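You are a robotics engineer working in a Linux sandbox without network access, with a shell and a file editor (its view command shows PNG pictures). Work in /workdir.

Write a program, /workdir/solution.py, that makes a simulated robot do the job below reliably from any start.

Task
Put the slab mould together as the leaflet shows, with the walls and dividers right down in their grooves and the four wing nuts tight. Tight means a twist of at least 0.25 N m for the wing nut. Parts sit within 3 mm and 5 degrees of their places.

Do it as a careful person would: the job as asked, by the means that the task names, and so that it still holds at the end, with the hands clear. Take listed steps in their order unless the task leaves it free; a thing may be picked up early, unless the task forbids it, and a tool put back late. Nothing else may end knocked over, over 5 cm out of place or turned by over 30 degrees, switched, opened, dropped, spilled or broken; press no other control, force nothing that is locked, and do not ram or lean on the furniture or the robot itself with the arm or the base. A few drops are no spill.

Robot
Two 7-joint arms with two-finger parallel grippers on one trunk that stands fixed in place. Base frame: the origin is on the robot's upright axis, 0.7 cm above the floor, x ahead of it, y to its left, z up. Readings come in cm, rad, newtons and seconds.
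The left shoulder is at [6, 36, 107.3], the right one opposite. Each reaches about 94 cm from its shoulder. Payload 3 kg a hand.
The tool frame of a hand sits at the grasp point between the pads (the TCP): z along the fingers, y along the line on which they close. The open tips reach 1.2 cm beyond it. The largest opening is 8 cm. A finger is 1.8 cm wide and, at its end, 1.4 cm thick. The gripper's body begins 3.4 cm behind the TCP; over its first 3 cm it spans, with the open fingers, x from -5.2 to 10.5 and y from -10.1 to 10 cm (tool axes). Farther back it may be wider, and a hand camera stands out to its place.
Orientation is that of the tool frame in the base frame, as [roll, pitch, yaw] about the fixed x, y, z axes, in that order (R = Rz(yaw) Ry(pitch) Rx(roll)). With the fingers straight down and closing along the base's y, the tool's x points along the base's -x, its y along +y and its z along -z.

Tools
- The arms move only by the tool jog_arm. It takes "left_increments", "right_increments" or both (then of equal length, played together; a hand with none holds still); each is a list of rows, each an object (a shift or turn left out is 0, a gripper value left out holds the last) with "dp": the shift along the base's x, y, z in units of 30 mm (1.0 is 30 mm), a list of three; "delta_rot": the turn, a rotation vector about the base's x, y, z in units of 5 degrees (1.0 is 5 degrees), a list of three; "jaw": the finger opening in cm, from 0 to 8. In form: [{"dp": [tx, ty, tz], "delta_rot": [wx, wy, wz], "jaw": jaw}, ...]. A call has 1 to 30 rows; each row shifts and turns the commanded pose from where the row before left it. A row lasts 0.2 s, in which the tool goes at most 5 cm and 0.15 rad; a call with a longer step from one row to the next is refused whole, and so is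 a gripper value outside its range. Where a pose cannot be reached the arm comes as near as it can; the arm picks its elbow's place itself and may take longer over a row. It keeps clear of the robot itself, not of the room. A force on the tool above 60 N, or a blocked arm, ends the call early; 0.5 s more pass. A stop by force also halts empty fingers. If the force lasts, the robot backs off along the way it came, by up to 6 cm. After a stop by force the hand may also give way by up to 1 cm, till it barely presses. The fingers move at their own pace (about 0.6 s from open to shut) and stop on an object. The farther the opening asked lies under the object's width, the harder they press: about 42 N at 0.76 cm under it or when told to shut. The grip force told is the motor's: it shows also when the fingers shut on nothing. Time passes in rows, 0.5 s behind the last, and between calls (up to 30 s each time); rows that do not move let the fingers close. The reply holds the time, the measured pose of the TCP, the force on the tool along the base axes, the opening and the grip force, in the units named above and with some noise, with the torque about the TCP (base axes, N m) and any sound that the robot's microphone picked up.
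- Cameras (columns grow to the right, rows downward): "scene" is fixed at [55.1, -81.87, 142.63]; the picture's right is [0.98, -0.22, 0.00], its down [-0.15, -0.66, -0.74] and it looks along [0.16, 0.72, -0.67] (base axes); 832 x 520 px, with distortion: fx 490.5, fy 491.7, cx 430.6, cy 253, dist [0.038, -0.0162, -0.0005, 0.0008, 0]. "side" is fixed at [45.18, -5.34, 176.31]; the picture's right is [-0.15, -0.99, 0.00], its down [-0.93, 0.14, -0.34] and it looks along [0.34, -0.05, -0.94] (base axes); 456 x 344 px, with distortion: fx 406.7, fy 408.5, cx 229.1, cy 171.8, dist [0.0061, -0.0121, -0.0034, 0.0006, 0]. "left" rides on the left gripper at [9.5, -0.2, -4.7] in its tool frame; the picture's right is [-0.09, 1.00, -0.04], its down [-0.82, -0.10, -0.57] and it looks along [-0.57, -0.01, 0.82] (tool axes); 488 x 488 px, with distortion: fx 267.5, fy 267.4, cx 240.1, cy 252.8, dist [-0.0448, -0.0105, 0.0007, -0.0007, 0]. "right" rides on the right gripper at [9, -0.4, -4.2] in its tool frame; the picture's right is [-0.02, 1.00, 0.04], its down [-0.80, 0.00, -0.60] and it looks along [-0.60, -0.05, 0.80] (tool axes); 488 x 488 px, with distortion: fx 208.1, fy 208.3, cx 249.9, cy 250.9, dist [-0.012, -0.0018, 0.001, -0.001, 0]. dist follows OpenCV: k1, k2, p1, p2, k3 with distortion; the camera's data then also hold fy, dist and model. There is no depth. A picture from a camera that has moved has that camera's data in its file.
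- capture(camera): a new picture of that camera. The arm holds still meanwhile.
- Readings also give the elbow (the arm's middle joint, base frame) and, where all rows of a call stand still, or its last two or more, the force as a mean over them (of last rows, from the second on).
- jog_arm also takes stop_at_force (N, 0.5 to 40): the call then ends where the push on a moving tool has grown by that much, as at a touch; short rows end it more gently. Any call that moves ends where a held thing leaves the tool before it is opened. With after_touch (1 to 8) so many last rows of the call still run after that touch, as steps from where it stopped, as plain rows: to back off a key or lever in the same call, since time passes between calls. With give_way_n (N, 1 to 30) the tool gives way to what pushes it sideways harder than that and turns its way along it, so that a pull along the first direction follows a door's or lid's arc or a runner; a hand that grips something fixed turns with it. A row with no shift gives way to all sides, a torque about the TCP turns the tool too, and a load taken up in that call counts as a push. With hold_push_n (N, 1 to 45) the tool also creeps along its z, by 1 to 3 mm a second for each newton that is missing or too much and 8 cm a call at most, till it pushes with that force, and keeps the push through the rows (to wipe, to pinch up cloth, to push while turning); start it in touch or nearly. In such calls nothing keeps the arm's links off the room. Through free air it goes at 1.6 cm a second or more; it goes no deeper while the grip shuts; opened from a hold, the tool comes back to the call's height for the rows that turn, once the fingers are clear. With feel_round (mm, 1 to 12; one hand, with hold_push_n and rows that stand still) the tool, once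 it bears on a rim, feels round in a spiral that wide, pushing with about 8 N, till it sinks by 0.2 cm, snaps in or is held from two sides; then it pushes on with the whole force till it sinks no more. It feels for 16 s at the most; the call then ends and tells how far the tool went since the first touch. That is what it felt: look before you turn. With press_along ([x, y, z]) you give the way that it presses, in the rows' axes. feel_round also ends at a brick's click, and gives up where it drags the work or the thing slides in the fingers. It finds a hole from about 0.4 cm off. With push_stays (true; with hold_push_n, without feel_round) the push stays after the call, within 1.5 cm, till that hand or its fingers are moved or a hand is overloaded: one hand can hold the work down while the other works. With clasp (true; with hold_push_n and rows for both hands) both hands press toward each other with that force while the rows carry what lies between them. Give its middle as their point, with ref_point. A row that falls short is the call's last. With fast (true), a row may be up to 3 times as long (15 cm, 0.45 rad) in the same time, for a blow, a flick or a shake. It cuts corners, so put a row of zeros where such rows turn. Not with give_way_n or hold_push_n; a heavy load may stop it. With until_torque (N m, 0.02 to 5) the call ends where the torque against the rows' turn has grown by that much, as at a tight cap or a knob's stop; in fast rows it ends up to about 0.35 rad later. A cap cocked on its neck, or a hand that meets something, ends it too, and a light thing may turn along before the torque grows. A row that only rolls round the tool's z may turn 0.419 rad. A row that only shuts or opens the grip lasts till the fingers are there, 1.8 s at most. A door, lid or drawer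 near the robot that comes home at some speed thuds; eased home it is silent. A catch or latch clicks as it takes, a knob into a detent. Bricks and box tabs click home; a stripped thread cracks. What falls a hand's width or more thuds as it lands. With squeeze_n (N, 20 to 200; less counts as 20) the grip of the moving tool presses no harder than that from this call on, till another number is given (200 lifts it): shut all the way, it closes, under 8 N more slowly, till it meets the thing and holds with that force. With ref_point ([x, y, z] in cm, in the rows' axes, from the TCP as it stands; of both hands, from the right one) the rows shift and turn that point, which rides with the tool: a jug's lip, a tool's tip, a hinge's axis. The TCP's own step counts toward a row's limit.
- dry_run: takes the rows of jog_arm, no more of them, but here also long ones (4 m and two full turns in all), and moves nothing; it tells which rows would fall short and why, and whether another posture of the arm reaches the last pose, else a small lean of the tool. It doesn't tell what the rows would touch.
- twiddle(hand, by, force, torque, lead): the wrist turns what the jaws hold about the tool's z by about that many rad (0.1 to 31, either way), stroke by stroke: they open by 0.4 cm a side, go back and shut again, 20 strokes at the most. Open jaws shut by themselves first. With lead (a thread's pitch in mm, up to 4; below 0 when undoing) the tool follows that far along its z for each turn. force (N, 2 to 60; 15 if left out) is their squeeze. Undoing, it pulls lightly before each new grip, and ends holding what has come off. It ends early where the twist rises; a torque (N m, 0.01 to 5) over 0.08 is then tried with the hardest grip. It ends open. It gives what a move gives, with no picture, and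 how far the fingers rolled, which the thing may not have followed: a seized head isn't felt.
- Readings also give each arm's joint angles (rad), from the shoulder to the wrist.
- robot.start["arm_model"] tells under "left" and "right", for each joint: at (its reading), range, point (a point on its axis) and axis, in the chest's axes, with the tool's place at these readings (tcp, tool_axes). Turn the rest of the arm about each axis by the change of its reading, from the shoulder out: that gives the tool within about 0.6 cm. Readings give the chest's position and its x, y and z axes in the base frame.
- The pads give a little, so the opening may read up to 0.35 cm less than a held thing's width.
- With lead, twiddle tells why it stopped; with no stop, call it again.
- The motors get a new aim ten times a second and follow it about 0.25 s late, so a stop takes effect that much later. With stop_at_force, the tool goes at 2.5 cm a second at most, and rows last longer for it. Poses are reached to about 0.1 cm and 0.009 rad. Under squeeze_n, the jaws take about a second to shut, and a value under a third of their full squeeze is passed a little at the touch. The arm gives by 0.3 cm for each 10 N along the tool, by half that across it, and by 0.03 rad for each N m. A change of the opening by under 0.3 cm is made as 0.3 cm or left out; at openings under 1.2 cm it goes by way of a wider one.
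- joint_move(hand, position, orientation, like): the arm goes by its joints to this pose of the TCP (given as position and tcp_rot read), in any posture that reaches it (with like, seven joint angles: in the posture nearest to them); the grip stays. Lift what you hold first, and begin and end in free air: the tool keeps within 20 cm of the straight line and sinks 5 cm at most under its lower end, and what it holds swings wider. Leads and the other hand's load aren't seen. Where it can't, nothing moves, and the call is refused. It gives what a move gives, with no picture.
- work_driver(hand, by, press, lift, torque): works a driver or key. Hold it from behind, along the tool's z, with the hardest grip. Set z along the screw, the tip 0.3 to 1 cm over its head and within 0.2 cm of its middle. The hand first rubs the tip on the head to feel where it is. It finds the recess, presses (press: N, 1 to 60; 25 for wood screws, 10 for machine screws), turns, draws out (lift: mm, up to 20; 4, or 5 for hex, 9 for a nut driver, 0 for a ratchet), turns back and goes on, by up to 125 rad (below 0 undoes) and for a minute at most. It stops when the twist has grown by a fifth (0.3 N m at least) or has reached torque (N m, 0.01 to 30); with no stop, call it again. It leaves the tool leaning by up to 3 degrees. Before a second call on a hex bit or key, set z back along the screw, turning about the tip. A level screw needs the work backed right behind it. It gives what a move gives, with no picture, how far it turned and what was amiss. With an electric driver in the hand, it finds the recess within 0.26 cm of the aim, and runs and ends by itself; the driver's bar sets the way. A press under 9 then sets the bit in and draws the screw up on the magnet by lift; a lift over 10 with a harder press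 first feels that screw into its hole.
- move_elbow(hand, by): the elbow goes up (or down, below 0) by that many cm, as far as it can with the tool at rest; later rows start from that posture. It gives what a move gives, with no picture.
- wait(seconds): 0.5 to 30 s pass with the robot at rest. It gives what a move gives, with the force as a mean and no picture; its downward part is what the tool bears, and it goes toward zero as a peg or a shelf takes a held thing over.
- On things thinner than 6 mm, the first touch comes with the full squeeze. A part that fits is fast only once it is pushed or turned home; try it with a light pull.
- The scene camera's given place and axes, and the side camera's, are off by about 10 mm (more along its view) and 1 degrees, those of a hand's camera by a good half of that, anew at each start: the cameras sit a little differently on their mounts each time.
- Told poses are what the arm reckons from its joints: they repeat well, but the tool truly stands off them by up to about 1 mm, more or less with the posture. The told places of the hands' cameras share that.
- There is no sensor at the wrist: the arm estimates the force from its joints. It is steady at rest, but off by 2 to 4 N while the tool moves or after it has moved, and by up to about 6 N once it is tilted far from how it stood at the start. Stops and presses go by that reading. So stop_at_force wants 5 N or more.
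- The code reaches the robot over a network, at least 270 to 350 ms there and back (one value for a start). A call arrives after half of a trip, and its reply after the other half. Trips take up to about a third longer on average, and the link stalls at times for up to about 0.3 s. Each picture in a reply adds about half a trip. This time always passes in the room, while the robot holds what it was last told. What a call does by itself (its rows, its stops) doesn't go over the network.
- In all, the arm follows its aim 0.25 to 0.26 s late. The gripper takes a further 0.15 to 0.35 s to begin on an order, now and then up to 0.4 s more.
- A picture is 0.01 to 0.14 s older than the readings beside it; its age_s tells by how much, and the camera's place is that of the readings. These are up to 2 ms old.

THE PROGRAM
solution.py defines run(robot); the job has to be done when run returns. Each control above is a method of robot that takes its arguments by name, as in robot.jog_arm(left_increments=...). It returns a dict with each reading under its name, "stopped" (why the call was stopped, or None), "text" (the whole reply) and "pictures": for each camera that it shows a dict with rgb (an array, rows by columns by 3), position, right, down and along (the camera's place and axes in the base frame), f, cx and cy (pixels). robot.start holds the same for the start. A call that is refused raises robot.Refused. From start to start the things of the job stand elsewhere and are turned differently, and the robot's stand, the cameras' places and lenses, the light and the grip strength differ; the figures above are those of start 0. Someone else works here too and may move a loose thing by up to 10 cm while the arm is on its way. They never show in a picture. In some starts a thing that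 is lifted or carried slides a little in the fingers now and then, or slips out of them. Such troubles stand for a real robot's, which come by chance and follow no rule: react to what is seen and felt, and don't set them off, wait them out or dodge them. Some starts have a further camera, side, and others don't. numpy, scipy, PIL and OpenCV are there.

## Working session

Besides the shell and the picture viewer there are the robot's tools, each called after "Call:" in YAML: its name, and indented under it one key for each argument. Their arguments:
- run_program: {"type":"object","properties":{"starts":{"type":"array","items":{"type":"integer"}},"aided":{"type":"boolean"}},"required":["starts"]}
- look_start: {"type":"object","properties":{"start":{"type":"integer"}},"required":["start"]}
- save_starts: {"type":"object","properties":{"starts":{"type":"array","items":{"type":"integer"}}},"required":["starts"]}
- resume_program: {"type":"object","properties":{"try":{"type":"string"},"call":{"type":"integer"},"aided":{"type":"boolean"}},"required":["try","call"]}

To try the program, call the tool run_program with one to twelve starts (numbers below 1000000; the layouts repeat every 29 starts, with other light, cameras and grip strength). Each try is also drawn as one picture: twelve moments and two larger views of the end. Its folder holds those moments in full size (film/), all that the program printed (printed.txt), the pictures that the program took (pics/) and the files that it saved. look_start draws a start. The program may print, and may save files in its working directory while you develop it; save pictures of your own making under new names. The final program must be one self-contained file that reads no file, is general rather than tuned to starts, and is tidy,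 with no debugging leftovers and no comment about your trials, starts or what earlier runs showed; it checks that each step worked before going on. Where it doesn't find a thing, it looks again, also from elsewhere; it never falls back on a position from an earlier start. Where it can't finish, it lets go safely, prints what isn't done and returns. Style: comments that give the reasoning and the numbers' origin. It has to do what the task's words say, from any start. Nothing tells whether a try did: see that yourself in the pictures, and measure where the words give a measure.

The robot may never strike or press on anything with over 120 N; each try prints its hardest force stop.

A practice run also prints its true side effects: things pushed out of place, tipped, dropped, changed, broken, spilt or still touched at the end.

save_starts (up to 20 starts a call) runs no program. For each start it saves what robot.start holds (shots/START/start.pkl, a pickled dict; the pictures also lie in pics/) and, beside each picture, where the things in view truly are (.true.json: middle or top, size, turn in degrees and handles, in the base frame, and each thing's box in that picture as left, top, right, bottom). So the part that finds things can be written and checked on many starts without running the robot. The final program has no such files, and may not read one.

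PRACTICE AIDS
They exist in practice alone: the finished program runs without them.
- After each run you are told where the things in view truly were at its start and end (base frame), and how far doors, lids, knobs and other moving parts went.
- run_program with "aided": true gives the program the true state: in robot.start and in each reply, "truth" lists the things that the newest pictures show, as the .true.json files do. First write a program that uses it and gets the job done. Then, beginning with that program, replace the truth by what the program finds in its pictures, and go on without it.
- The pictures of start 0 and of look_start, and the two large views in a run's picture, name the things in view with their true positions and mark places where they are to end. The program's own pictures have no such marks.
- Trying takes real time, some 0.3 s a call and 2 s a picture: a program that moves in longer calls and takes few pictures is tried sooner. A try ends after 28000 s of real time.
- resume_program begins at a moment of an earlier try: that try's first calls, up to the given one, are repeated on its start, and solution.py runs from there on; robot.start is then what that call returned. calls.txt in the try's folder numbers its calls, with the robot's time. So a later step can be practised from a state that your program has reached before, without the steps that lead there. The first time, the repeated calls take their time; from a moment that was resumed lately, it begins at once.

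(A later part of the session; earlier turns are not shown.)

```bash
cd /workdir && cat src/b2_view.py
```

```text
# --------------------------------------------------------------------------
# Pictures, and fitting shapes to their edges
# --------------------------------------------------------------------------

class View:
    """One picture of a hand camera, with the camera's pose and the hands in it."""

    def __init__(self, picture, arm, hands):
        self.arm, self.hands = arm, hands
        # Blur mixes light linearly, so edges are only unbiased with the gamma undone.
        self.light = (picture["rgb"].astype(np.float32) / 255) ** 2.2
        u, _, vt = np.linalg.svd(np.column_stack([picture["right"], picture["down"], picture["along"]]))
        self.told = pose(picture["position"], u @ vt)
        self.trim = np.zeros(6)   # the arm's own error in this posture
        self.focal = np.array([picture["f"], picture.get("fy", picture["f"])])
        self.middle = np.array([picture["cx"], picture["cy"]])
        self.distortion = picture.get("dist", np.zeros(5))
        self.materials = {}

    @property
    def pose(self):
        return nudged(self.told, self.arm.mount + self.trim)

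    def project(self, points):
        local = apply(inverse(self.pose), points)
        x, y = (np.clip(local[..., k] / np.maximum(local[..., 2], 1e-3), -1.5, 1.5) for k in (0, 1))
        k1, k2, p1, p2, k3 = self.distortion
        r = np.minimum(x * x + y * y, 2.5)
        radial = 1 + r * (k1 + r * (k2 + r * k3))
        pixels = np.stack([x * radial + 2 * p1 * x * y + p2 * (r + 2 * x * x),
                           y * radial + 2 * p2 * x * y + p1 * (r + 2 * y * y)], -1) * self.focal + self.middle
        return np.where((r < 2.2)[..., None], pixels, -1000.0)

    def framed(self, pixels):
        return ((pixels > 3) & (pixels < np.array(self.light.shape[1::-1]) - 4)).all(-1)

    def sees(self, points, bodies=(), margin=0.1):
        """Which points are in the picture, and behind neither a hand nor a body."""
        eye = self.pose[:3, 3]
        seen = self.framed(self.project(points))
        for body in self.hands + list(bodies):
            if seen.any():
                seen[seen] = ~body.hides(eye, points[seen], 0.25 if body.kind == "hand" else margin)
        return seen

    def likeness(self, material):
        """A picture of how much each pixel looks like the material, from 0 to 1.

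        Colours are log ratios against the base's white floor. Wood and brass have
        red over blue by 0.3 or more, the grey boards by -0.1, blue plastic by -0.6
        or less; the table has green over red by 0.2. Light comes from above, so
        weighing by brightness sets top faces off from side faces.
        """
        if material not in self.materials:
            red, green, blue = np.moveaxis(np.log(self.light / self.arm.white + 0.01) / 2.2, 2, 0)
            bright = np.exp(np.maximum(red, blue)).clip(0, 1.2)
            warm, cold = ramp(red - blue, 0.05, 0.3), ramp(blue - red, 0.3, 0.55)
            tint = np.maximum(abs(red - green), abs(red - blue))
            slope = ndimage.gaussian_gradient_magnitude(green, 1.5) + ndimage.gaussian_gradient_magnitude(tint, 1.5)
            self.materials[material] = np.float32({
                "plain": ramp(slope, 0.05, 0.03) * (1 - warm) * (1 - cold),
                "pale wood": warm * bright, "dark wood": warm, "blue": cold * bright,
                "white": ramp(tint, 0.2, 0.1) * ramp(bright, 0.45, 1.1),
                "brass": warm * ramp(2 * green - red - blue, -0.02, 0.12),
                "table": ramp(green - red, 0.07, 0.13) * ramp(green - blue, -0.09, -0.04),
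                "floor": ramp(np.exp(blue), 0.3, 0.75) - ramp(red - green, 0.1, 0.25)}[material])
        return self.materials[material]

    def edges(self, body, others):
        """The body's visible edge points: their pixels, the edge's normal in the
        picture, and the pixels along that normal per cm that the point moves."""
        shape, eye = body.shape, self.pose[:3, 3]
        facing = np.einsum("nkc,nc->nk", shape.normals, apply(inverse(body.pose), eye) - shape.points) > 0
        shown = np.flatnonzero(facing.any(1) & (shape.sharp | ~facing.all(1)))
        lifted = apply(body.pose, shape.points[shown] + 0.02 * shape.normals[shown].sum(1))
        shown = shown[self.sees(lifted, [b for b in others if b is not body]) & ~body.hides(eye, lifted, 0)]
        points = apply(body.pose, shape.points[shown])
        pixels = self.project(points)
        slopes = (self.project(points[:, None] + 0.01 * np.eye(3)) - pixels[:, None]) / 0.01
        along = np.einsum("nc,ncp->np", shape.tangents[shown] @ body.pose[:3, :3].T, slopes)
        across = unit(along[:, ::-1] * (1, -1))
        # An edge that points at the camera has no length in the picture.
        keep = np.linalg.norm(along, axis=1) > 0.25 * np.linalg.norm(slopes, axis=(1, 2))
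        return points[keep], pixels[keep], across[keep], np.einsum("ncp,np->nc", slopes, across)[keep]

    def contrast(self, pixels, across, reach, dark=0.02):
        """Relative change of colour per pixel, in half-pixel steps across each edge.
        Edges between colours dimmer than `dark` count for little."""
        steps = np.arange(-2 * reach - 2, 2 * reach + 3) / 2
        line = pixels[:, None] + steps[:, None] * across[:, None]
        colours = sum(sample(self.light, line + k * across[:, None, ::-1] * (1, -1)) for k in (-1, 0, 1)) / 3
        level = ndimage.uniform_filter1d(colours.mean(2), 25, axis=1, mode="reflect") + dark
        change = ndimage.gaussian_filter1d(colours, 1.2, axis=1, order=1, mode="nearest")
        # Wood grain and shadows change brightness only, so a change of hue counts double.
        brightening = unit(colours) * (change * unit(colours)).sum(2, keepdims=True)
        return (np.linalg.norm(2 * change - brightening, axis=2) / level)[:, 2:-2]

    def offsets(self, pixels, across, reach, dark=0.02):
        """Pixels from each predicted edge to the likeliest real one, and a weight."""
        contrast = self.contrast(pixels, across, reach, dark)
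        before, here, after = contrast[:, :-2], contrast[:, 1:-1], contrast[:, 2:]
        steps = np.arange(1 - 2 * reach, 2 * reach) / 2
        merit = np.where((here >= before) & (here > after), here * np.exp(-(steps / reach) ** 2), 0)
        best = (np.arange(len(pixels)), merit.argmax(1))
        peak = (before - after)[best] / np.minimum((before - 2 * here + after)[best], -1e-6) / 4
        return steps[best[1]] + peak.clip(-0.25, 0.25), edginess(merit[best])


def sample(image, pixels):
    pixels = pixels.astype(np.float32)
    return cv2.remap(image, pixels[..., 0], pixels[..., 1], cv2.INTER_LINEAR, borderMode=cv2.BORDER_REPLICATE)


def ramp(values, zero, one):
    return np.clip((values - zero) / (one - zero), 0, 1)


def edginess(contrast):
    """0 for grain and noise (under about 0.1 a pixel), toward 1 for a clear edge."""
    return contrast ** 2 / (contrast ** 2 + 0.2 ** 2)


def leverage(frame, points, gradients):
    """Pixels that edge points move per cm and per degree of a frame's own motion."""
    pulls = gradients @ frame[:3, :3]
    return np.hstack([pulls, np.radians(np.cross(apply(inverse(frame), points), pulls))])


def hunt(body, views, others, spread):
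    """Coarse search: try random steps of the given spread, keep what lies best on edges."""
    spread, random = np.array(spread, float), np.random.default_rng(0)
    for share in (1.0, 0.3):
        levers, profiles, reach = [], [], 40
        for view in views:
            points, pixels, across, gradients = view.edges(body, others)
            if len(points):
                levers.append(leverage(body.pose, points, gradients))
                profiles.append(edginess(view.contrast(pixels, across, reach)))
        if not levers:
            return
        levers, profiles = np.concatenate(levers), np.concatenate(profiles)
        steps = np.zeros((1, 6))
        for width, blur in ((1.0, 3.0), (0.4, 2.0), (0.15, 1.0), (0.06, 0.5)):
            smooth = ndimage.gaussian_filter1d(profiles, blur, axis=1)
            smooth[:, [0, -1]] = 0
            # Changing only some axes at a time keeps what is already right.
            jumps = random.normal(size=(1200, 6)) * spread * share * width * (random.random((1200, 6)) < 0.6)
            steps = np.vstack([steps, steps[random.integers(len(steps), size=1200)] + jumps])
            columns = np.rint(2 * (steps @ levers.T + reach)).astype(int).clip(0, 4 * reach)
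            merit = smooth[np.arange(len(levers)), columns].mean(1)
            steps = steps[np.argsort(-merit)[:20]]
        body.pose = nudged(body.pose, steps[0])


def refine(spreads, views, others, mount=None, trim=None, reaches=(4, 3, 2, 2), dark=0.02):
    """Least-squares fit of edges. `spreads` gives each free body the doubt about its
    pose (6 numbers, a 7th for its scale); `mount` and `trim` free the cameras too."""
    spreads = dict(spreads)
    bodies = list(spreads)
    if mount is not None:
        spreads.update({view.arm: mount for view in views})
    if trim is not None:
        spreads.update({view: trim for view in views})
    ends = np.cumsum([len(spread) for spread in spreads.values()])
    columns = {key: slice(end - len(spreads[key]), end) for key, end in zip(spreads, ends)}
    doubt = np.concatenate(list(spreads.values()))
    moved = np.zeros(len(doubt))
    for reach in reaches:
        blocks = []
        for view, body in itertools.product(views, bodies):
            points, pixels, across, gradients = view.edges(body, list(others) + bodies)
            if len(points):
                rows = np.zeros((len(points), len(doubt)))
                growth = ((points - body.centre) * gradients).sum(1)
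                rows[:, columns[body]] = np.c_[leverage(body.pose, points, gradients), growth][:, :len(spreads[body])]
                for key in (view, view.arm):
                    if key in columns:
                        rows[:, columns[key]] = -leverage(view.pose, points, gradients)
                blocks.append((rows * doubt, *view.offsets(pixels, across, reach, dark)))
        if not blocks:
            return
        rows, offsets, strength = map(np.concatenate, zip(*blocks))
        step = np.zeros(len(doubt))
        for _ in range(6):
            # Neighbouring points share their errors, so each counts as good to 1 px only.
            weight = strength / (1 + ((offsets - rows @ step) / (reach / 5)) ** 2)
            step = np.linalg.solve((rows.T * weight) @ rows + np.eye(len(doubt)), (rows.T * weight) @ offsets - moved)
        moved += step
        for key, span in columns.items():
            change = (step * doubt)[span]
            if isinstance(key, Body):
                key.pose = nudged(key.pose, change)
                if len(change) > 6:
                    key.shape.resize(1 + change[6])
            elif isinstance(key, View):
                key.trim += change
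            else:
                key.mount += change


def edge_share(body, views, others):
    """The share of the body's visible edges that the pictures confirm."""
    found = []
    for view in views:
        _, pixels, across, _ = view.edges(body, others)
        if len(pixels):
            offsets, strength = view.offsets(pixels, across, 3)
            found += list((abs(offsets) < 1.0) & (strength > 0.2))
    return sum(found) / (len(found) + 5)
```

```bash
cd /workdir && cat src/b3_search.py
```

```text
# --------------------------------------------------------------------------
# Finding things
# --------------------------------------------------------------------------

BOARD = 0.78   # the boards on which the parts are laid out raise them by this much
TOPPLED = 115   # on its side a nut barely balances on its hub; a touch tips it this far, onto its wings
ARM_ERROR = (0.02, 0.02, 0.02, 0.05, 0.05, 0.05)   # of a told pose, between nearby postures
CAMERA_ERROR = (0.05, 0.05, 0.05, 0.12, 0.12, 0.12)   # with what calibration leaves of the mount's
MATERIALS = {"long wall": "pale wood", "short wall": "pale wood", "white divider": "white",
             "blue divider": "blue", "clamp bar": "dark wood", "wing nut": "brass"}


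class Grid:
    """A level raster onto which pictures are laid. Only what lies at the raster's
    height falls on the same cells in every picture."""

    def __init__(self, middle, half, cell):
        self.cell = cell
        self.axes = [np.arange(m - h, m + h, cell) for m, h in zip(middle, np.broadcast_to(half, 2))]

    def points(self, height):
        return np.stack(np.broadcast_arrays(self.axes[0][:, None], self.axes[1], height), -1)

    def layers(self, views, material, height, bodies=(), steep=0.5):
        """Each view's likeness on the raster; NaN where it is hidden or seen too flat."""
        points = self.points(height)
        skip = max(1, round(0.75 / self.cell))
        sparse = points[skip // 2::skip, skip // 2::skip]
        layers = [np.full(points.shape[:2], np.nan, np.float32)]
        for view in views:
            seen = unit(view.pose[:3, 3] - sparse)[..., 2] > steep
            seen[seen] = view.sees(sparse[seen], bodies, 0.3)
            seen = np.pad(seen, (0, 1)).repeat(skip, 0).repeat(skip, 1)[:len(points), :points.shape[1]]
            if seen.any():
                window = ndimage.find_objects(seen.astype(int))[0]
                layer = layers[0].copy()
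                layer[window] = sample(view.likeness(material), view.project(points[window]))
                layers.append(np.where(seen, layer, np.nan))
        return np.array(layers)

    def agreed(self, layers, share, least=2):
        """The value that all but this share of the views reach; 0 where too few look."""
        count = np.isfinite(layers).sum(0)
        rank = np.rint(share * (count - 1)).astype(int).clip(0)
        return np.where(count >= least, np.take_along_axis(np.sort(layers, axis=0), rank[None], 0)[0], 0)

    def rectangles(self, image, length, width, flank, step=2):
        """Places where a rectangle stands out from all four flanks, best first,
        as (merit, x, y, yaw)."""
        rows, columns = np.nonzero(image > 0.2)
        if len(rows) * self.cell ** 2 < 0.3 * length * width:
            return []
        middle = np.array([rows.min() + rows.max(), columns.min() + columns.max()]) / 2
        half = int(np.hypot(np.ptp(rows), np.ptp(columns)) / 2 + 4 / self.cell)
        long, wide, band = (2 * int(size / self.cell / 2) + 1 for size in (length, 0.9 * width, flank))
        found = []
        for yaw in range(0, 180, step):
            spin = turn(yaw * Z)[:2, :2]
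            to_image = np.c_[spin, middle - spin @ (half, half)]
            turned = cv2.warpAffine(np.float32(image), to_image[::-1], (2 * half, 2 * half),
                                    flags=cv2.WARP_INVERSE_MAP | cv2.INTER_LINEAR)
            merit = cv2.blur(turned, (long, wide))
            for axis, size, kernel, weight in ((0, width, (long, band), 0.6), (1, length, (band, wide), 0.4)):
                outer, away = cv2.blur(turned, kernel), round((size + flank) / 2 / self.cell) + 1
                merit -= weight * np.maximum(np.roll(outer, away, axis), np.roll(outer, -away, axis))
            for row, column in np.argwhere((merit > 0.12) & (merit == cv2.dilate(merit, np.ones((wide + 4, long))))):
                at = to_image @ (column, row, 1) * self.cell + (self.axes[0][0], self.axes[1][0])
                found.append((float(merit[row, column]), *at, yaw))
        best = []
        for place in sorted(found, reverse=True):
            if len(best) < 5 and all(np.hypot(place[1] - b[1], place[2] - b[2]) > 1.2 for b in best):
                best.append(place)
        return best

    def lookup(self, image, points):
        index = [np.rint((points[..., k] - axis[0]) / self.cell).astype(int).clip(0, len(axis) - 1)
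                 for k, axis in enumerate(self.axes)]
        return image[tuple(index)]


def colour_share(body, views, others, unseen=0.0):
    """How well the body's upper faces show its material, in the worst stretch of its length."""
    upward = (body.shape.normals @ body.pose[2, :3]).max(1) > 0.6
    inset = (body.shape.points - 0.15 * body.shape.normals.sum(1))[upward]
    points = apply(body.pose, inset) + 0.1 * Z
    stretches = int(body.shape.size[0] / 4) + 1
    stretch = ((inset[:, 0] / body.shape.size[0] + 0.5) * stretches).astype(int)
    hits, counts = np.zeros((2, stretches))
    for view in views:
        seen = view.sees(points, [b for b in others if b is not body], 0) & (unit(view.pose[:3, 3] - points)[:, 2] > 0.4)
        if seen.any():
            likeness = sample(view.likeness(MATERIALS[body.kind]), view.project(points[seen])[None])[0]
            hits += np.bincount(stretch[seen], likeness > 0.25, stretches)
            counts += np.bincount(stretch[seen], minlength=stretches)
    return (hits / counts.clip(1))[counts > 6].min() if (counts > 6).mean() > 0.4 else unseen


def find_floor(views, heights):
    """The base's white floor, roughly: a bright rectangle in a frame of red wood."""
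    grid, found = Grid((75, 0), (35, 55), 0.75), []
    for height in heights:
        image = grid.agreed(grid.layers(views, "floor", height, steep=0.35), 0.5, least=1)
        found += [(*place, height) for place in grid.rectangles(image, 20.7, 14.8, 2.5, step=5)[:1]]
    merit, x, y, yaw, height = max(found, default=(0,) * 5)
    return pose((x, y, height), turn(yaw * Z)) if merit > 0.7 else None


def find_mould(mould, views, others):
    """The mould's rough pose after it was moved: where its rim and walls fall on wood
    and a band around it does not."""
    grid = Grid(mould.centre[:2], 35, 0.5)
    wood = grid.agreed(grid.layers(views, "dark wood", mould.centre[2], others, steep=0.25) - 0.5, 0.3, least=1)
    spots = Grid((0, 0), (17, 14), 0.7).points(0).reshape(-1, 3)
    beyond = (abs(spots[:, :2]) - mould.shape.high[:2]).max(1)
    spots, weights = spots[abs(beyond) < 2], -np.sign(beyond[abs(beyond) < 2])
    shifts = Grid((0, 0), 13, 0.5).points(0).reshape(-1, 3)
    found = []
    for spin in range(-30, 31, 3):
        turned = nudged(mould.pose, (0, 0, 0, 0, 0, spin))
        merits = grid.lookup(wood, apply(turned, spots) + shifts[:, None]) @ weights
        found.append((merits.max(), shifted(turned, shifts[merits.argmax()])))
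    return max(found, key=lambda f: f[0])[1]


def calibrate(views, rough):
    """Fit one camera's mount, and the floor's place and size, to the floor's outline.

    The mounts sit up to 1.5 cm and 1 degree off their told places, far more than
    the grooves forgive. The base lies flat, so its tilt is not left free.
    """
    floor = Body("floor", Shape(SOLIDS["floor"], 0.98, above=-0.05), rough)
    free, mount = {floor: (2, 2, 2, 0, 0, 5, 0.04)}, (0.5, 0.5, 0.8, 0.5, 0.5, 0.5)
    refine(free, views, [], mount, reaches=(40, 25, 15, 8, 5), dark=1.0)
    refine(free, views, [], mount, ARM_ERROR, reaches=(3, 2, 2))
    if edge_share(floor, views, []) < 0.85:
        raise Trouble("the pictures of the base do not agree")
    patch = apply(floor.pose, Grid((0, 0), (8, 5), 1.0).points(0).reshape(-1, 3))
    views[0].arm.white = np.median(np.concatenate(
        [sample(view.light, view.project(patch)[None])[0][view.sees(patch)] for view in views]), axis=0)
    for view in views:
        view.materials.clear()
    return floor


def resting(body, shift=0.3, spin=2.0):
    """The spread for a fit in which a body may shift, but turn about the upright only."""
    return (shift, shift, shift, *spin * abs(body.pose[2, :3]))


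def look_alikes(body):
    """The poses with the same outline: grooves on the other face, slots the other way up."""
    flips = {"long wall": Z, "short wall": Z, "white divider": X, "blue divider": X}
    return [body] + ([body.at(body.pose @ pose(rotation=turn(180 * flips[body.kind])))] if body.kind in flips else [])


def cut_darkness(body, views, others):
    """How much darker the pictures are in the body's grooves or slots than beside them."""
    at, beside = {"long wall": (11.25, 1.3), "short wall": (2.617, 0.9),
                  "white divider": (3.617, 0.9), "blue divider": (2.617, 0.9)}[body.kind]
    if "wall" in body.kind:
        spots = [(0.62, z) for z in (-1, 0.5, 2)] + [(0.36, z) for z in (-2.82, 2.82)] * 3
    else:
        way = 1 if body.kind == "white divider" else -1
        spots = [(y, way * z) for y in (-0.22, 0.22) for z in (0.5, 1.2, 1.9)] + [(0, way * 2.47)] * 3
    spots = np.array([(x, y, z) for x in (-at, at) for y, z in spots])
    points = apply(body.pose, (spots[:, None] + np.outer((0, -beside, beside), X)) * body.shape.scale)
    ratios = []
    for view in views:
        seen = view.sees(points.reshape(-1, 3), [body, *others], 0).reshape(-1, 3).all(1)
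        if seen.any():
            colours = np.log(sample(view.light, view.project(points[seen])) + 0.01)
            # A slot goes right through and may show something brighter behind it.
            steps = colours[:, 1:] - colours[:, :1]
            ratios += list((steps.mean(2) if "wall" in body.kind else abs(steps).max(2)).min(1))
    return sum(ratios) / (len(ratios) + 3)


def prism(kind, outline, low, high, spacing=2.0):
    """An upright body over the convex hull of an outline."""
    outline = np.asarray(outline, float)
    corners = [(*corner, z) for corner in outline[ConvexHull(outline).vertices] for z in (low, high)]
    return Body(kind, Shape([corners], spacing=spacing), pose())


class Bench:
    """The table: its height and outline, the room's wall, the leaflet and the boards."""

    def __init__(self, views, base):
        self.height = base.corners[:, 2].min()
        self.middle = np.array([*base.centre[:2], self.height])
        self.grid = Grid((80, 0), (40, 85), 0.5)
        cells, bare = self.grid.points(self.height), self.shows("table", views, 0.8) > 0.5
        labels, _ = ndimage.label(ndimage.binary_opening(bare, iterations=3))
        top = cells[(labels > 0) & (np.bincount(labels.ravel())[labels] > 400)][:, :2]
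        if not len(top):
            raise Trouble("the table is not in view")
        self.outline = ConvexHull(top).equations
        # Its axes are those along which most of the top lies right at the front and left edges.
        def along_edges(axes):
            reach = top @ axes[:2, :2] * (-1, 1)
            return (reach > reach.max(0) - 1.5).sum()

        self.axes = max((turn(yaw * Z) for yaw in np.arange(-15, 15.1, 0.5)), key=along_edges)
        # The table stands in a corner: a wall of the room rises at its left end.
        left = (top @ self.axes[:2, 1]).max()
        self.room = Body("room", Shape([box(400, (left - 1, left + 50), 400)], spacing=500), pose(rotation=self.axes))
        # Supports are modelled a little low, so that what rests on them is clear of them.
        corners = cv2.boxPoints(cv2.minAreaRect(np.float32(top)))
        self.fixtures = [self.room, prism("table", corners, self.height - 3, self.height - 0.4, 500)]
        # The leaflet is the one broad white thing behind the base; it stands about 30 high.
        depth, aside, _ = np.moveaxis((cells - base.centre) @ self.axes, 2, 0)
        behind = (depth > ((base.corners - base.centre) @ self.axes[:, 0]).max()) & (abs(aside) < 30)
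        behind &= ~bare & (self.inside(cells) > 0)
        paper = ndimage.binary_dilation(behind & (self.shows("white", views, 0.5) > 0.3), iterations=10, mask=behind)
        labels, count = ndimage.label(ndimage.binary_opening(paper, iterations=3))
        if count:
            foot = cells[labels == np.bincount(labels[labels > 0]).argmax()][:, :2]
            self.fixtures.append(prism("leaflet", foot, self.height, self.height + 30))

    def shows(self, material, views, share):
        return self.grid.agreed(self.grid.layers(views, material, self.height, steep=0.3), share, least=1)

    def inside(self, points):
        """How far points lie within the table's outline."""
        return -(points[..., :2] @ self.outline[:, :2].T + self.outline[:, 2]).max(-1)

    def boards(self, views, mould):
        """The broad things besides mould and leaflet that cover the table."""
        cells = self.grid.points(self.height + 0.5)
        covered = self.grid.agreed(1 - self.grid.layers(views, "table", self.height + BOARD), 0.2) > 0.5
        covered &= self.inside(cells) > 0
        for body in self.fixtures + [mould]:
            covered[covered] = body.outside(cells[covered]) > 0.7
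        labels, count = ndimage.label(ndimage.binary_opening(covered, np.ones((9, 9))))
        outlines = [np.float32(cells[labels == k + 1][:, :2]) for k in range(count)]
        return [prism("board", cv2.boxPoints(cv2.minAreaRect(outline)), self.height - 1, self.height + BOARD - 0.4, 0.5)
                for outline in outlines if len(outline) > 800]


def unexplained(grid, views, material, support, height, others, bench):
    """Where nearly all views show the material at this height over a support,
    within the table and where no known thing stands."""
    layers = grid.layers(views, material, support + height - 0.1, others, steep=0.6)
    if material in ("white", "blue"):   # a divider's top is under two cells wide: allow a cell's error
        layers = layers * 0 + ndimage.maximum_filter(np.nan_to_num(layers), (1, 3, 3))
    image = grid.agreed(layers, 0.15)
    feet = grid.points(support + 0.2)[image > 0.05]
    image[image > 0.05] *= np.all([bench.inside(feet) > 0] + [b.outside(feet) > 0.1 for b in others], axis=0)
    return image


def find_slab(thing, views, others, bench, grid, supports, rolls=(0,)):
    """The best place for a wall, divider or bar that is not among `others`, or None.

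    Its upper face is searched at the height it would have on each support, standing
    (roll 0) or lying (roll 90); the edges then confirm and refine what was found.
    """
    places = []
    for support, roll in itertools.product(supports, rolls):
        length, width, height = abs(turn(roll * X) @ thing.shape.size)
        image = unexplained(grid, views, MATERIALS[thing.kind], support, height, others, bench)
        places += [(merit, pose((x, y, support + height / 2), turn(yaw * Z) @ turn(roll * X)))
                   for merit, x, y, yaw in grid.rectangles(image, length, width, 0.7)]
    best, best_merit = None, 0.0
    for merit, place in sorted(places, key=lambda p: -p[0])[:10]:
        if merit * 0.9 > best_merit:
            body = thing.at(place)
            hunt(body, views, others, (1.0, *resting(body, 0.25, 1.0)[1:]))
            refine({body: resting(body)}, views, others, reaches=(3, 2, 2))
            edges, colour = edge_share(body, views, others), colour_share(body, views, others)
            if edges * colour > 0.35 and colour > 0.5 and merit * edges * colour > best_merit and body.gap(others) > -0.15:
                best, best_merit = body, merit * edges * colour
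    if best and best.kind != "clamp bar":
        best = max(look_alikes(best), key=lambda b: cut_darkness(b, views, others))
        refine({best: resting(best)}, views, others, reaches=(2, 2))
    return best


def find_nut(thing, views, others, bench, grid, supports):
    """The most distinct nut that is not among `others`, or None."""
    spots = []
    for support in supports:
        image = ndimage.gaussian_filter(unexplained(grid, views, "brass", support, 0.9, others, bench), 0.6 / grid.cell)
        peaks = (image > 0.15) & (image == ndimage.maximum_filter(image, round(3 / grid.cell)))
        spots += zip(image[peaks], grid.points(support + 0.8)[peaks])
    for _, spot in sorted(spots, key=lambda s: -s[0])[:6]:
        nut, merit = fit_nut(thing, spot, views, others)
        if merit > 0.5 and all(b.outside(apply(nut.pose, [-0.6 * Z])) > 0.3 for b in others):
            return nut
    return None


def fit_nut(thing, spot, views, others):
    """The nut near a spot, and how well it fits. Glints make edges on brass unreliable, so
    the pose is the one that stays within the brass of all views and fills it all round."""
    around = spot + np.array(box(2.0, 2.0, (0, 0.8)))
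    compass = np.array(rod(0, 0, 2, (0,)))[:, :2]
    outlines = []
    for view in views:
        if unit(view.pose[:3, 3] - spot)[2] > 0.4 and view.sees(around, others).all():
            brass, middle = view.likeness("brass") > 0.5, view.project(spot)
            per_cm = np.linalg.norm(view.project(spot + view.pose[:3, 0]) - middle)
            depth = ndimage.distance_transform_edt(brass) - ndimage.distance_transform_edt(~brass) + 0.5 - brass
            labels, pixels = ndimage.label(brass)[0][brass], np.argwhere(brass)[:, ::-1]
            distances = np.linalg.norm(pixels - middle, axis=1) / per_cm
            blob = np.isin(labels, labels[distances < 1.2])
            # A patch that runs into other brass or wood tells nothing of the nut's extent.
            extent = (pixels[blob] @ compass.T).max(0) if blob.any() and distances[blob].max() < 3 else -np.inf
            outlines.append((per_cm, view, np.float32(ndimage.gaussian_filter(depth, 0.7) / per_cm), extent))
    if len(outlines) < 2:
        return thing, -1.0
    outlines = sorted(outlines, key=lambda o: -o[0])[:6]

    def rotations(states):
        """A state is x, y, z, yaw, the tip about the wings' line and the roll about the bore."""
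        return Rotation.from_euler("ZXZ", states[:, 3:], degrees=True).as_matrix()

    def merits(states):
        points = np.einsum("sij,pj->spi", rotations(states), thing.shape.corners) + states[:, None, :3]
        misfit = 0
        for per_cm, view, depth, extent in outlines:
            pixels = view.project(points)
            for weight, lack in ((1, 0.15 - sample(depth, pixels)), (0.5, (extent - (pixels @ compass.T).max(1)) / per_cm)):
                misfit += weight * np.log1p((lack.clip(0) / 0.2) ** 2).mean(1)
        return 1 - misfit / len(outlines)

    random, results = np.random.default_rng(0), []
    for tip, roll in ((0, 0), (90, 12), (TOPPLED, 4)):
        states = np.array([(*spot, yaw, tip, 0) for yaw in range(0, 360, 10)])
        for width in (1, 0.6, 0.4, 0.25, 0.15, 0.1, 0.05):
            jumps = random.normal(size=(600, 6)) * (0.3, 0.3, 0.4, 15, 0, roll) * width
            states = np.vstack([states, states[random.integers(len(states), size=600)] + jumps])
            states = states[np.argsort(-merits(states))[:15]]
        results.append((merits(states[:1])[0], pose(states[0, :3], rotations(states[:1])[0])))
    merit, place = max(results, key=lambda r: r[0])
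    return thing.at(place), merit
```

```bash
cd /workdir && cat src/c_arm.py src/d_scene.py
```

```text
# --------------------------------------------------------------------------
# Arms
# --------------------------------------------------------------------------

STRIDE = 2.4        # cm a row: slow enough that an unforeseen knock stays under 120 N
LINK_RADIUS = 7.0
ELBOW_RADIUS = 11.0   # the joint's housing stands this far out from its told place


class Arm:
    """One arm: what it can reach, and moves between absolute poses.

    jog_arm takes steps from the last commanded pose, so that pose (`aim`) is
    tracked here and tied to the measured one again whenever a call ends early.
    """

    def __init__(self, robot, name, readings):
        self.robot, self.name, self.readings = robot, name, readings
        self.side = 1 if name == "left" else -1
        self.model = model = {key: np.array(value, float) for key, value in robot.start["arm_model"][name].items()}
        self.chest, joints = np.array(robot.start["chest position"], float), model["point"]
        self.shoulder = self.chest + joints[0]
        self.upper = np.linalg.norm(joints[3] - joints[0])
        self.fore = np.linalg.norm(joints[4] - joints[3])
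        self.offset = 8.8    # wrist centre to the roll axis (arm_model)
        self.length = 20.7   # from there along the roll axis to the TCP
        self.roll_range = np.sort(self.side * np.degrees(model["range"][6]))
        self.aim = self.pose
        self.camera = View(robot.start["pictures"][name], self, [])
        self.camera.told = inverse(self.pose) @ self.camera.told
        self.mount = np.zeros(6)       # true camera pose relative to the told one
        self.white = np.full(3, 0.6)   # how the camera shows white
        self.load = None               # the held body, posed in the tool frame
        self.other = None

    def read(self, what):
        return np.array(self.readings[f"{self.name}_{what}"], float)

    @property
    def pose(self):
        return pose(self.read("position"), Rotation.from_euler("xyz", self.read("tcp_rot")).as_matrix())

    @property
    def opening(self):
        return float(self.read("gripper_width"))

    def chain(self, joints):
        """The tool's pose, and each joint's place and axis, at these joint angles (rad)."""
        frame, places, axes = pose(self.chest), [], []
        for point, axis, angle in zip(self.model["point"], unit(self.model["axis"]), joints - self.model["at"]):
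            places.append(apply(frame, point))
            axes.append(frame[:3, :3] @ axis)
            spin = turn(np.degrees(angle) * axis)
            frame = frame @ pose(point - spin @ point, spin)
        return frame @ pose(self.model["tcp"], self.model["tool_axes"].T), np.array(places), np.array(axes)

    def track(self, joints, tool, twist=None):
        """The joint angles for a nearby pose, found as jog_arm does: by the least joint
        motion. `twist` fixes the third joint, the one that swings the elbow sideways."""
        joints, free = joints.copy(), np.ones(7)
        if twist is not None:
            joints[2], free[2] = twist, 0
        for _ in range(2 if twist is None else 4):
            here, places, axes = self.chain(joints)
            rates = np.c_[np.cross(axes, here[:3, 3] - places) / 100, axes].T * free   # m and rad
            error = np.r_[(tool - here)[:3, 3] / 100, np.radians(rotvec_of(tool[:3, :3] @ here[:3, :3].T))]
            joints += rates.T @ np.linalg.solve(rates @ rates.T + 1e-4 * np.eye(6), error)
        return joints

    def twisted(self, way):
        """Postures with the tool where it is and the elbow ever farther to one side.
        In steps of 0.3 rad the tool strays by under 0.7 while the joints go over."""
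        postures = [self.read("joint angles")]
        tool = self.chain(postures[0])[0]
        while way * postures[-1][2] < 0.5:
            postures.append(self.track(postures[-1], tool, postures[-1][2] + 0.3 * way))
            if abs(postures[-1] - postures[-2]).max() > 0.6 or np.any(np.prod(self.model["range"].T - postures[-1], axis=0) > -0.3):
                return postures[1:-1]
        return postures[1:]

    def adopt(self, postures):
        place = {"position": self.read("position").tolist(), "orientation": self.read("tcp_rot").tolist()}
        for joints in postures:
            _q=self.read('joint angles') #D
            self.readings.update(self.robot.joint_move(hand=self.name, like=joints.tolist(), **place))
            if abs(self.read('joint angles')-joints).max()>.25 or self.readings['stopped']: log('  ADOPT',_q,joints,self.read('joint angles'),self.readings['stopped']) #D
            self.aim = self.pose

    def posture(self, tool):
        """Spare reach, wrist bend, roll, wrist centre and forearm for a pose, elbow up."""
        axis = tool[:3, 2]
        flange = tool[:3, 3] - self.length * axis
        forearm = unit(flange - self.shoulder)
        for _ in range(4):
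            outward = unit(forearm - (forearm @ axis) * axis)
            wrist = flange - self.offset * outward
            span = np.linalg.norm(wrist - self.shoulder)
            along = (wrist - self.shoulder) / span
            cosine = min(1.0, (span ** 2 + self.fore ** 2 - self.upper ** 2) / (2 * span * self.fore))
            forearm = cosine * along - np.sqrt(1 - cosine ** 2) * unit(Z - along[2] * along)
        bend = np.degrees(np.arctan2(forearm @ outward, forearm @ axis))
        roll = np.degrees(np.arctan2(np.cross(outward, tool[:3, 0]) @ axis, -outward @ tool[:3, 0]))
        return self.upper + self.fore - span, bend, wrapped(roll, self.roll_range.mean()), wrist, forearm

    def reaches(self, tool, spare=1.2):
        """Clear of the stretched or folded elbow, the roll stops, and of a wrist that is
        straight or, beyond that, bent upward."""
        left_over, bend, roll, _, forearm = self.posture(tool)
        upward = unit(np.cross(forearm, tool[:3, 2])) @ unit(np.cross(forearm, Z))
        return (spare < left_over < 42 and 15 < bend < 150 and upward < 0.2
                and self.roll_range[0] + 8 < roll < self.roll_range[1] - 8)

    def bodies(self, tool, opening=None):
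        """The hand and what it holds, at this pose."""
        held = [self.load.at(tool @ self.load.pose)] if self.load else []
        return gripper(tool, self.opening if opening is None else opening) + held

    def balls(self, tool):
        """Centres of balls of LINK_RADIUS that cover the wrist and the forearm."""
        wrist, forearm = self.posture(tool)[3:]
        return np.vstack([apply(tool, np.outer((-17, -24), Z)), wrist - np.outer(range(0, 40, 8), forearm)])

    def room(self, tool, other_tool):
        """Distance to the other arm, counted up to 6."""
        mine, its = self.balls(tool), self.other.balls(other_tool)
        least = np.linalg.norm(mine[:, None] - its, axis=2).min() - 2 * LINK_RADIUS
        if np.linalg.norm(tool[:3, 3] - other_tool[:3, 3]) < 36:
            hand, other_hand = self.bodies(tool), self.other.bodies(other_tool)
            least = min(least, *(b.gap(other_hand, 6.0) for b in hand),
                        *(b.outside(its).min() - LINK_RADIUS for b in hand),
                        *(b.outside(mine).min() - LINK_RADIUS for b in other_hand))
        return min(least, 6.0)

    def route(self, start, goal):
        """Poses along a straight line, rolling the way that avoids the roll stop."""
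        ends = []
        for tool in (start, goal):
            tilt = swing(-Z, tool[:3, 2])
            yaw = heading(-(turn(-tilt) @ tool[:3, 0]))
            roll, wrist = self.posture(tool)[2:4]
            ends.append(np.r_[tool[:3, 3], tilt, wrapped(yaw, roll + heading(wrist - self.shoulder))])
        change = ends[1] - ends[0]
        count = int(max(np.linalg.norm(change[:3]) / STRIDE, (np.linalg.norm(change[3:6]) + abs(change[6])) / 8.0)) + 1
        states = [ends[0] + change * k / count for k in range(1, count + 1)]
        return [pose(s[:3], turn(s[3:6]) @ hand_pose(s[:3], s[6])[:3, :3]) for s in states]

    def line(self, goal, step):
        """Poses from the aim straight to a nearby goal, `step` cm a row."""
        distance, angle = apart(self.aim, goal)
        count = int(max(distance / step, angle / 6.0)) + 1
        return [between(self.aim, goal, k / count) for k in range(1, count + 1)]

    def rows(self, path):
        # The robot rounds each step to 0.01 cm; rounding the poses instead keeps that from adding up.
        return [{"dp": ((b[:3, 3].round(2) - a[:3, 3].round(2)) / 3.0).tolist(),
                 "delta_rot": (rotvec_of(b[:3, :3] @ a[:3, :3].T) / 5.0).tolist()}
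                for a, b in zip([self.aim] + path, path)]

    def send(self, rows, **options):
        reply = self.robot.jog_arm(**{self.name + "_increments": rows}, **options)
        self.readings.update(reply)
        return reply["stopped"]

    def stopped_on(self, path):
        """After a stop the command lies on the path, as far along as the tool got."""
        here = self.pose
        steps = [between(a, b, share) for a, b in zip([self.aim] + path, path) for share in np.linspace(0, 1, 11)]
        nearest = min(steps, key=lambda p: np.dot(apart(p, here), (1.0, 0.2)))
        distance, angle = apart(nearest, here)
        self.aim = nearest if distance < 0.25 and angle < 2.0 else here

    def follow(self, path, jaw=None, **options):
        """Play a list of poses; returns why the move stopped early, or None."""
        for first in range(0, len(path), 30):
            piece = path[first:first + 30]
            rows = self.rows(piece)
            if jaw is not None:
                rows[0]["jaw"] = float(jaw)
            stopped = self.send(rows, **options)
            if stopped:
                self.stopped_on(piece)
                return stopped
            self.aim = piece[-1]
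        return None

    def slide(self, goal, step=1.5, **options):
        return self.follow(self.line(goal, step), **options)

    def settle(self, goal, within=0.07):
        """Go to a nearby pose in free air as exactly as the arm can."""
        for _ in range(2):
            self.aim = self.pose
            if np.any(np.greater(apart(self.aim, goal), (within, 5 * within))) and self.slide(goal, 0.7):
                raise Trouble(f"the {self.name} hand was stopped")
        self.aim = self.pose

    def lower(self, depth, step=0.4, force=6.0):
        """Go straight down till something is touched; returns how much of the way is left."""
        goal = shifted(self.aim, -depth * Z)
        self.slide(goal, step, stop_at_force=force)
        return self.pose[2, 3] - goal[2, 3]

    def wiggle(self, start, frame, width, drop, **options):
        """Sink from a pose while sweeping across a frame's y axis, more slowly along its x
        axis and a little about the upright. The fits have about 0.1 of play, which is no
        more than the arm's own error; this way an edge finds its groove and stays in it."""
        phases = np.linspace(0, 2 * np.pi, 29)
        path = [pose(start[:3, 3] + frame[:3, :3] @ (0.8 * width * np.sin(t), width * np.sin(3.5 * t), -drop * t / phases[-1]),
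                     turn(2.5 * width * np.sin(2 * t) * Z) @ start[:3, :3]) for t in phases]
        return self.follow([start] + path, **options)

    def spin(self, angle, step=23.0, **options):
        """Turn about the upright; clockwise, which tightens, for an angle above 0.
        A row that only rolls may turn 24 degrees."""
        count = int(abs(angle) / step) + 1
        return self.follow([pose(self.aim[:3, 3], turn(-angle * k / count * Z) @ self.aim[:3, :3])
                            for k in range(1, count + 1)], **options)

    def lift(self, height):
        return self.slide(shifted(self.aim, height * Z), 1.0)

    def force(self):
        """The force on the tool at rest."""
        self.send([{}] * 2)
        return self.read("ft_force")

    def grip(self, opening, **options):
        self.send([{"jaw": float(opening)}], **options)

    def look(self):
        hands = gripper(self.pose, self.opening)[:2] + gripper(self.other.pose, self.other.opening)
        if self.load and self.load.kind == "wing nut":
            hands.append(self.bodies(self.pose)[-1])
        return View(self.robot.capture(camera=self.name)["pictures"][self.name], self, hands)

    def imagine(self, tool, other_tool):
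        """The view, without its picture, that the camera would have at this pose."""
        view = copy.copy(self.camera)
        view.told, view.hands = tool @ self.camera.told, gripper(tool, 8)[:2] + gripper(other_tool, 2)
        return view

    def watching(self, target, yaw, dip, distance):
        """The pose that looks at a target along `yaw`, `dip` below level. The part of
        the picture that the fingers leave free lies about 24 degrees off the tool's axis."""
        tool = hand_pose((0, 0, 0), yaw, 90 - dip - 24)
        return shifted(tool, target - distance * (turn(yaw * Z) @ turn(dip * Y))[:, 0] - apply(tool, self.camera.told[:3, 3]))




# --------------------------------------------------------------------------
# What stands where, and moving among it
# --------------------------------------------------------------------------

KIT = {"long wall": 2, "short wall": 2, "white divider": 2, "blue divider": 2, "clamp bar": 2, "wing nut": 4}


class Scene:
    """Both arms and everything known about the table."""

    def __init__(self, robot):
        self.robot, readings = robot, dict(robot.start)
        self.arms = left, right = Arm(robot, "left", readings), Arm(robot, "right", readings)
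        left.other, right.other = right, left
        self.bench = self.mould = None
        # Until it has been seen, the room's wall is taken to be an elbow's width from the shoulder.
        self.room = Body("room", Shape([box(400, (ELBOW_RADIUS + 2, 60), 400)], spacing=500), pose(left.shoulder))
        self.fixtures, self.boards, self.loose = [], [], []
        self.placed = []   # parts that are in, posed in the mould's frame
        self.shapes, self.surveyed = {}, False

    def things(self, but=()):
        return [b for b in self.fixtures + self.boards + [self.mould] + self.loose if b is not None and b not in but]

    def clearance(self, arm, tool, opening=None, but=(), enough=2.0):
        things = self.things(but)
        return min([body.gap(things, enough) for body in arm.bodies(tool, opening)]
                   + [thing.outside(arm.balls(tool)).min() - LINK_RADIUS for thing in things])

    def way(self, arm, start, goal, opening=None, mind_other=False):
        """A free path: up as far as needed, across, bowing aside if need be, and down
        again; or None. With `mind_other` it also keeps off the other arm."""
        (low, high), other = sorted((start[2, 3], goal[2, 3])), arm.other.pose
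        room = min(3.0, arm.room(start, other) - 0.5)
        if mind_other and arm.room(goal, other) < room:
            return None
        away = unit(((start + goal)[:3, 3] / 2 - other[:3, 3]) * (1, 1, 0))
        heights = (-np.inf, *(high + np.arange(0, 17, 2)), *np.arange(high - 4, low, -4))
        # A far-leaning hand may have to be set upright on the way, lest the wrist go straight.
        leaning = max(start[2, 2], goal[2, 2]) > -0.9
        for upright, bow, height in itertools.product((0, 1) if leaning else (0,), (0, 6, -6, 14), heights):
            corners = up, over = [shifted(p, max(0, height - p[2, 3]) * Z) for p in (start, goal)]
            if upright:
                corners = [up, *(pose(p[:3, 3], turn(swing(p[:3, 2], -Z)) @ p[:3, :3]) for p in corners), over]
            if bow:
                straight = arm.route(*corners[upright:upright + 2])
                corners.insert(upright + 1, shifted(straight[len(straight) // 2], bow * away))
            across = [up] + [p for leg in zip(corners, corners[1:]) for p in arm.route(*leg)]
            checked = [up] + across[:0:-1] + [between(a, b, 0.5) for a, b in zip(across, across[1:])]
            # The corners come twice, so that the lagging arm does not cut them.
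            path = arm.route(start, up) + across + [over] + arm.route(over, goal)
            if (all(arm.reaches(p, 0.6) for p in across)
                    and all(self.clearance(arm, p, opening, enough=1.5) >= 1.5 for p in checked)
                    and not (mind_other and any(arm.room(p, other) < room for p in path))):
                return path
        return None

    def mind_elbow(self, arm, path):
        """Left to itself the elbow wanders sideways from move to move, toward the room's
        wall or the other arm. Where need be, swing it to suit the path that lies ahead."""
        def risk(joints):
            worst = 0.0
            for tool in path[1::2] + path[-1:]:
                joints = arm.track(joints, tool)
                to_wall = self.room.outside(arm.chain(joints)[1][3:4])[0]
                worst = max(worst, abs(joints[2]) + 0.3 * max(0, ELBOW_RADIUS + 4 - to_wall))
            return worst

        now = risk(arm.read("joint angles"))
        if now > 0.75:
            options = [(risk(postures[k]) + 0.1 * k, postures[:k + 1])
                       for postures in map(arm.twisted, (-1, 1)) for k in range(len(postures))]
            least, postures = min(options, key=lambda o: o[0], default=(now, []))
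            log('  elbow',arm.name,now,least,len(postures)) #D
            if least < now - 0.15:
                with contextlib.suppress(self.robot.Refused):
                    arm.adopt(postures)

    def travel(self, arm, goal, opening=None):
        arm.aim, widest = arm.pose, max(arm.opening, opening or 0)
        if np.all(np.less(apart(arm.aim, goal), (0.3, 1.5))) and (opening is None or abs(opening - arm.opening) < 0.1):
            return
        path = self.way(arm, arm.aim, goal, widest, True)
        if path is None and not arm.other.load:
            retreat = self.way(arm.other, arm.other.pose, self.rest(arm.other), None, True)
            if retreat:
                self.park(arm.other)
                path = self.way(arm, arm.aim, goal, widest, True)
        if path is None:
            raise Trouble(f"no free way for the {arm.name} hand")
        # Elbow and fingers move only once the hand has risen out into the free.
        free = next(k for k, tool in enumerate([arm.aim] + path) if self.clearance(arm, tool, widest, enough=1.5) >= 1.5)
        stopped = arm.follow(path[:free])
        if not stopped:
            self.mind_elbow(arm, path[free:])
            stopped = arm.follow(path[free:], jaw=opening)
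        if stopped or apart(arm.pose, goal)[0] > 1.0:
            raise Trouble(f"the {arm.name} hand did not arrive: {stopped}")
        arm.aim = arm.pose

    def rest(self, arm):
        """A pose out of the other arm's way: near the trunk, as far out as the room allows."""
        for out in (50, 45, 40, 34, 30):
            tool = hand_pose((45 if out > 35 else 47, arm.side * out, arm.shoulder[2] - 8))
            if self.room.outside(apply(tool, box(20, 22, (-25, 0)))).min() > 3:
                break
        return tool

    def park(self, arm):
        if apart(arm.pose, self.rest(arm))[0] > 2:
            self.travel(arm, self.rest(arm))

    def look_at(self, arm, sights):
        """Pictures for (target, yaw, dip, distance) sights, each from as near that
        pose as the arm safely gets; one that it can't get near is left out."""
        views = []
        for sight in sights:
            wanted = arm.watching(*sight)
            home = unit((self.rest(arm)[:3, 3] * (1.3, 0.6, 1) - wanted[:3, 3]) * (1, 1, 0.5))
            for tool in (shifted(wanted, back * home) for back in range(16)):
                if arm.reaches(tool, 1.5) and self.clearance(arm, tool, 8) >= 2 and self.way(arm, arm.pose, tool, 8):
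                    self.travel(arm, tool, 8)
                    views.append(arm.look())
                    break
        return views

    def find_base(self):
        """Find the base and, on its floor, the kit's size and both cameras' true mounts."""
        left, right = self.arms
        hands = left.shoulder[2] - 8
        views = {left: [], right: []}
        self.park(right)
        for asides in ((18, 2), (28, 10, -6)):
            views[left] += self.look_at(left, [((75, y, hands - 26), 0, 62, 36) for y in asides])
            rough = find_floor(views[left], np.arange(hands - 38, hands - 12, 2.0))
            if rough is not None:
                break
        else:
            raise Trouble("the base was not found")
        # Until the parts are known, keep above the studs, the highest thing of the kit.
        self.fixtures = [Body("ceiling", Shape([box(200, 200, (-9, STUD_TOP))], spacing=500), rough)]
        floors = []
        for arm in self.arms:
            # The mount shows only against changes of the hand's yaw, lean and distance.
            sights = [(rough[:3, 3], arm.side * yaw, dip, distance) for yaw, dip, distance in
                      ((40, 55, 25), (0, 33, 27), (-30, 60, 20), (-40, 88, 25), (-90, 40, 25), (-140, 65, 27))]
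            views[arm] += self.look_at(arm, sights)
            floors.append(calibrate(views[arm], floors[0].pose if floors else rough))
            self.park(arm)
        scale = np.mean([floor.shape.scale for floor in floors])
        self.shapes = {kind: Shape(SOLIDS[kind], scale, 0.25 if kind == "wing nut" else 0.5) for kind in SIZES}
        self.mould = Body("base", self.shapes["base"], between(floors[0].pose, floors[1].pose, 0.5))
        return views[left] + views[right]

    def sweep(self, arm, asides):
        """Pictures of one half of the table, from its front and from over its middle."""
        front, across = self.bench.axes[:, 0], self.bench.axes[:, 1] * arm.side
        spots = [self.bench.middle + aside * across for aside in asides]
        views = self.look_at(arm, [(spot - 12 * front, 0, 72, 31) for spot in spots]
                             + [(spot + 2 * front, 180, 85, 26) for spot in spots[::-1]])
        self.park(arm)
        return views

    def survey(self):
        views = self.find_base()
        self.bench = Bench(views, self.mould)
        self.fixtures, self.room = self.fixtures + self.bench.fixtures, self.bench.room
        swept = [view for arm in self.arms for view in self.sweep(arm, (17, 28, 39))]
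        self.bench = Bench(views + swept, self.mould)
        self.fixtures, self.room = self.bench.fixtures, self.bench.room
        self.boards = self.bench.boards(swept, self.mould)
        self.update(swept)
        if self.missing():
            self.search_table()
        self.surveyed = True

    def missing(self):
        known = [b.kind for b in self.loose + self.placed + [arm.load for arm in self.arms if arm.load]]
        return [kind for kind, count in KIT.items() for _ in range(count - known.count(kind))]

    def update(self, views):
        """Forget the parts that these pictures show gone, and search for all that are missing."""
        log('update',[(b.kind[:7],round(float(colour_share(b, views, self.things(), unseen=9)),2)) for b in self.loose]) #D
        self.loose = [b for b in self.loose if colour_share(b, views, self.things(), unseen=1.0) > 0.4]
        grid, supports = Grid((72, 0), (32, 72), 0.25), self.bench.height + np.array([0, BOARD])
        for kind in self.missing():
            finder = find_nut if kind == "wing nut" else find_slab
            found = finder(Body(kind, self.shapes[kind], None), views, self.things(), self.bench, grid, supports)
            log('  found',kind,found and (found.centre.round(2),round(heading(found.pose[:3,0])),found.pose[2,:3])) #D
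            if found:
                self.loose.append(found)

    def search_table(self):
        """Look the whole table over again."""
        views = [view for arm in self.arms for view in self.sweep(arm, (5, 17, 29, 41))]
        self.locate_mould(views)
        self.boards = self.bench.boards(views, self.mould)
        self.update(views)

    def locate_mould(self, views, others=()):
        """The mould stands loose on the table, so it is measured anew whenever it matters."""
        others = self.loose + list(others)
        for wide in (False, True):
            mould = self.mould.at(self.mould.pose)
            if wide:
                mould.pose = find_mould(mould, views, others)
            hunt(mould, views, others, (0.5, 0.5, 0, 0, 0, 2))
            refine({mould: (0.3, 0.3, 0.05, 0, 0, 1)}, views, others, trim=ARM_ERROR)
            log('mould',(inverse(self.mould.pose)@mould.pose)[:3,3],edge_share(mould, views, others)) #D
            if edge_share(mould, views, others) > 0.4:
                self.mould.pose = mould.pose
                return
        raise Trouble("the mould is not where it was")

    def inspect(self, arm, part):
        """Look at a part from near by; returns the pictures."""
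        yaw = wrapped(2 * heading(part.pose[:3, 0])) / 2
        if part.kind == "wing nut":
            sights = [(part.centre, arm.side * way, dip, 18) for way, dip in ((30, 60), (-30, 85), (-100, 60))]
        else:
            distance = 12 + 0.45 * part.shape.size[0]
            sights = [(part.centre, yaw + arm.side * way, dip, distance) for way, dip in ((0, 62), (-90, 92), (-90, 66))]
        views = self.look_at(arm, sights)
        self.update(views)
        if part in self.loose and len(views) > 1:
            others = self.things(but=[part])
            if part.kind == "wing nut":
                found, merit = fit_nut(part, part.centre, views, others)
                log('nut fit',merit,merit>0 and (found.centre-part.centre,found.pose[2,:3])) #D
                part.pose = found.pose if merit > 0.5 else part.pose
            else:
                _b=part.pose #D
                hunt(part, views, others, (1.0, *resting(part, 0.15, 0.5)[1:]))
                refine({part: resting(part)}, views, others, reaches=(3, 2, 2))
                log('slab fit',(inverse(_b)@part.pose)[:3,3],edge_share(part,views,others)) #D
        return views

    def add_to_mould(self, kind, slot):
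        self.placed.append(Body(kind, self.shapes[kind], slot))
        self.reshape_mould()
        return self.placed[-1]

    def take_from_mould(self, part):
        self.placed.remove(part)
        self.reshape_mould()

    def reshape_mould(self):
        solids = [apply(b.pose, corners) for b in self.placed for corners in b.shape.solids]
        self.mould.shape = Shape(self.shapes["base"].solids + solids)
```

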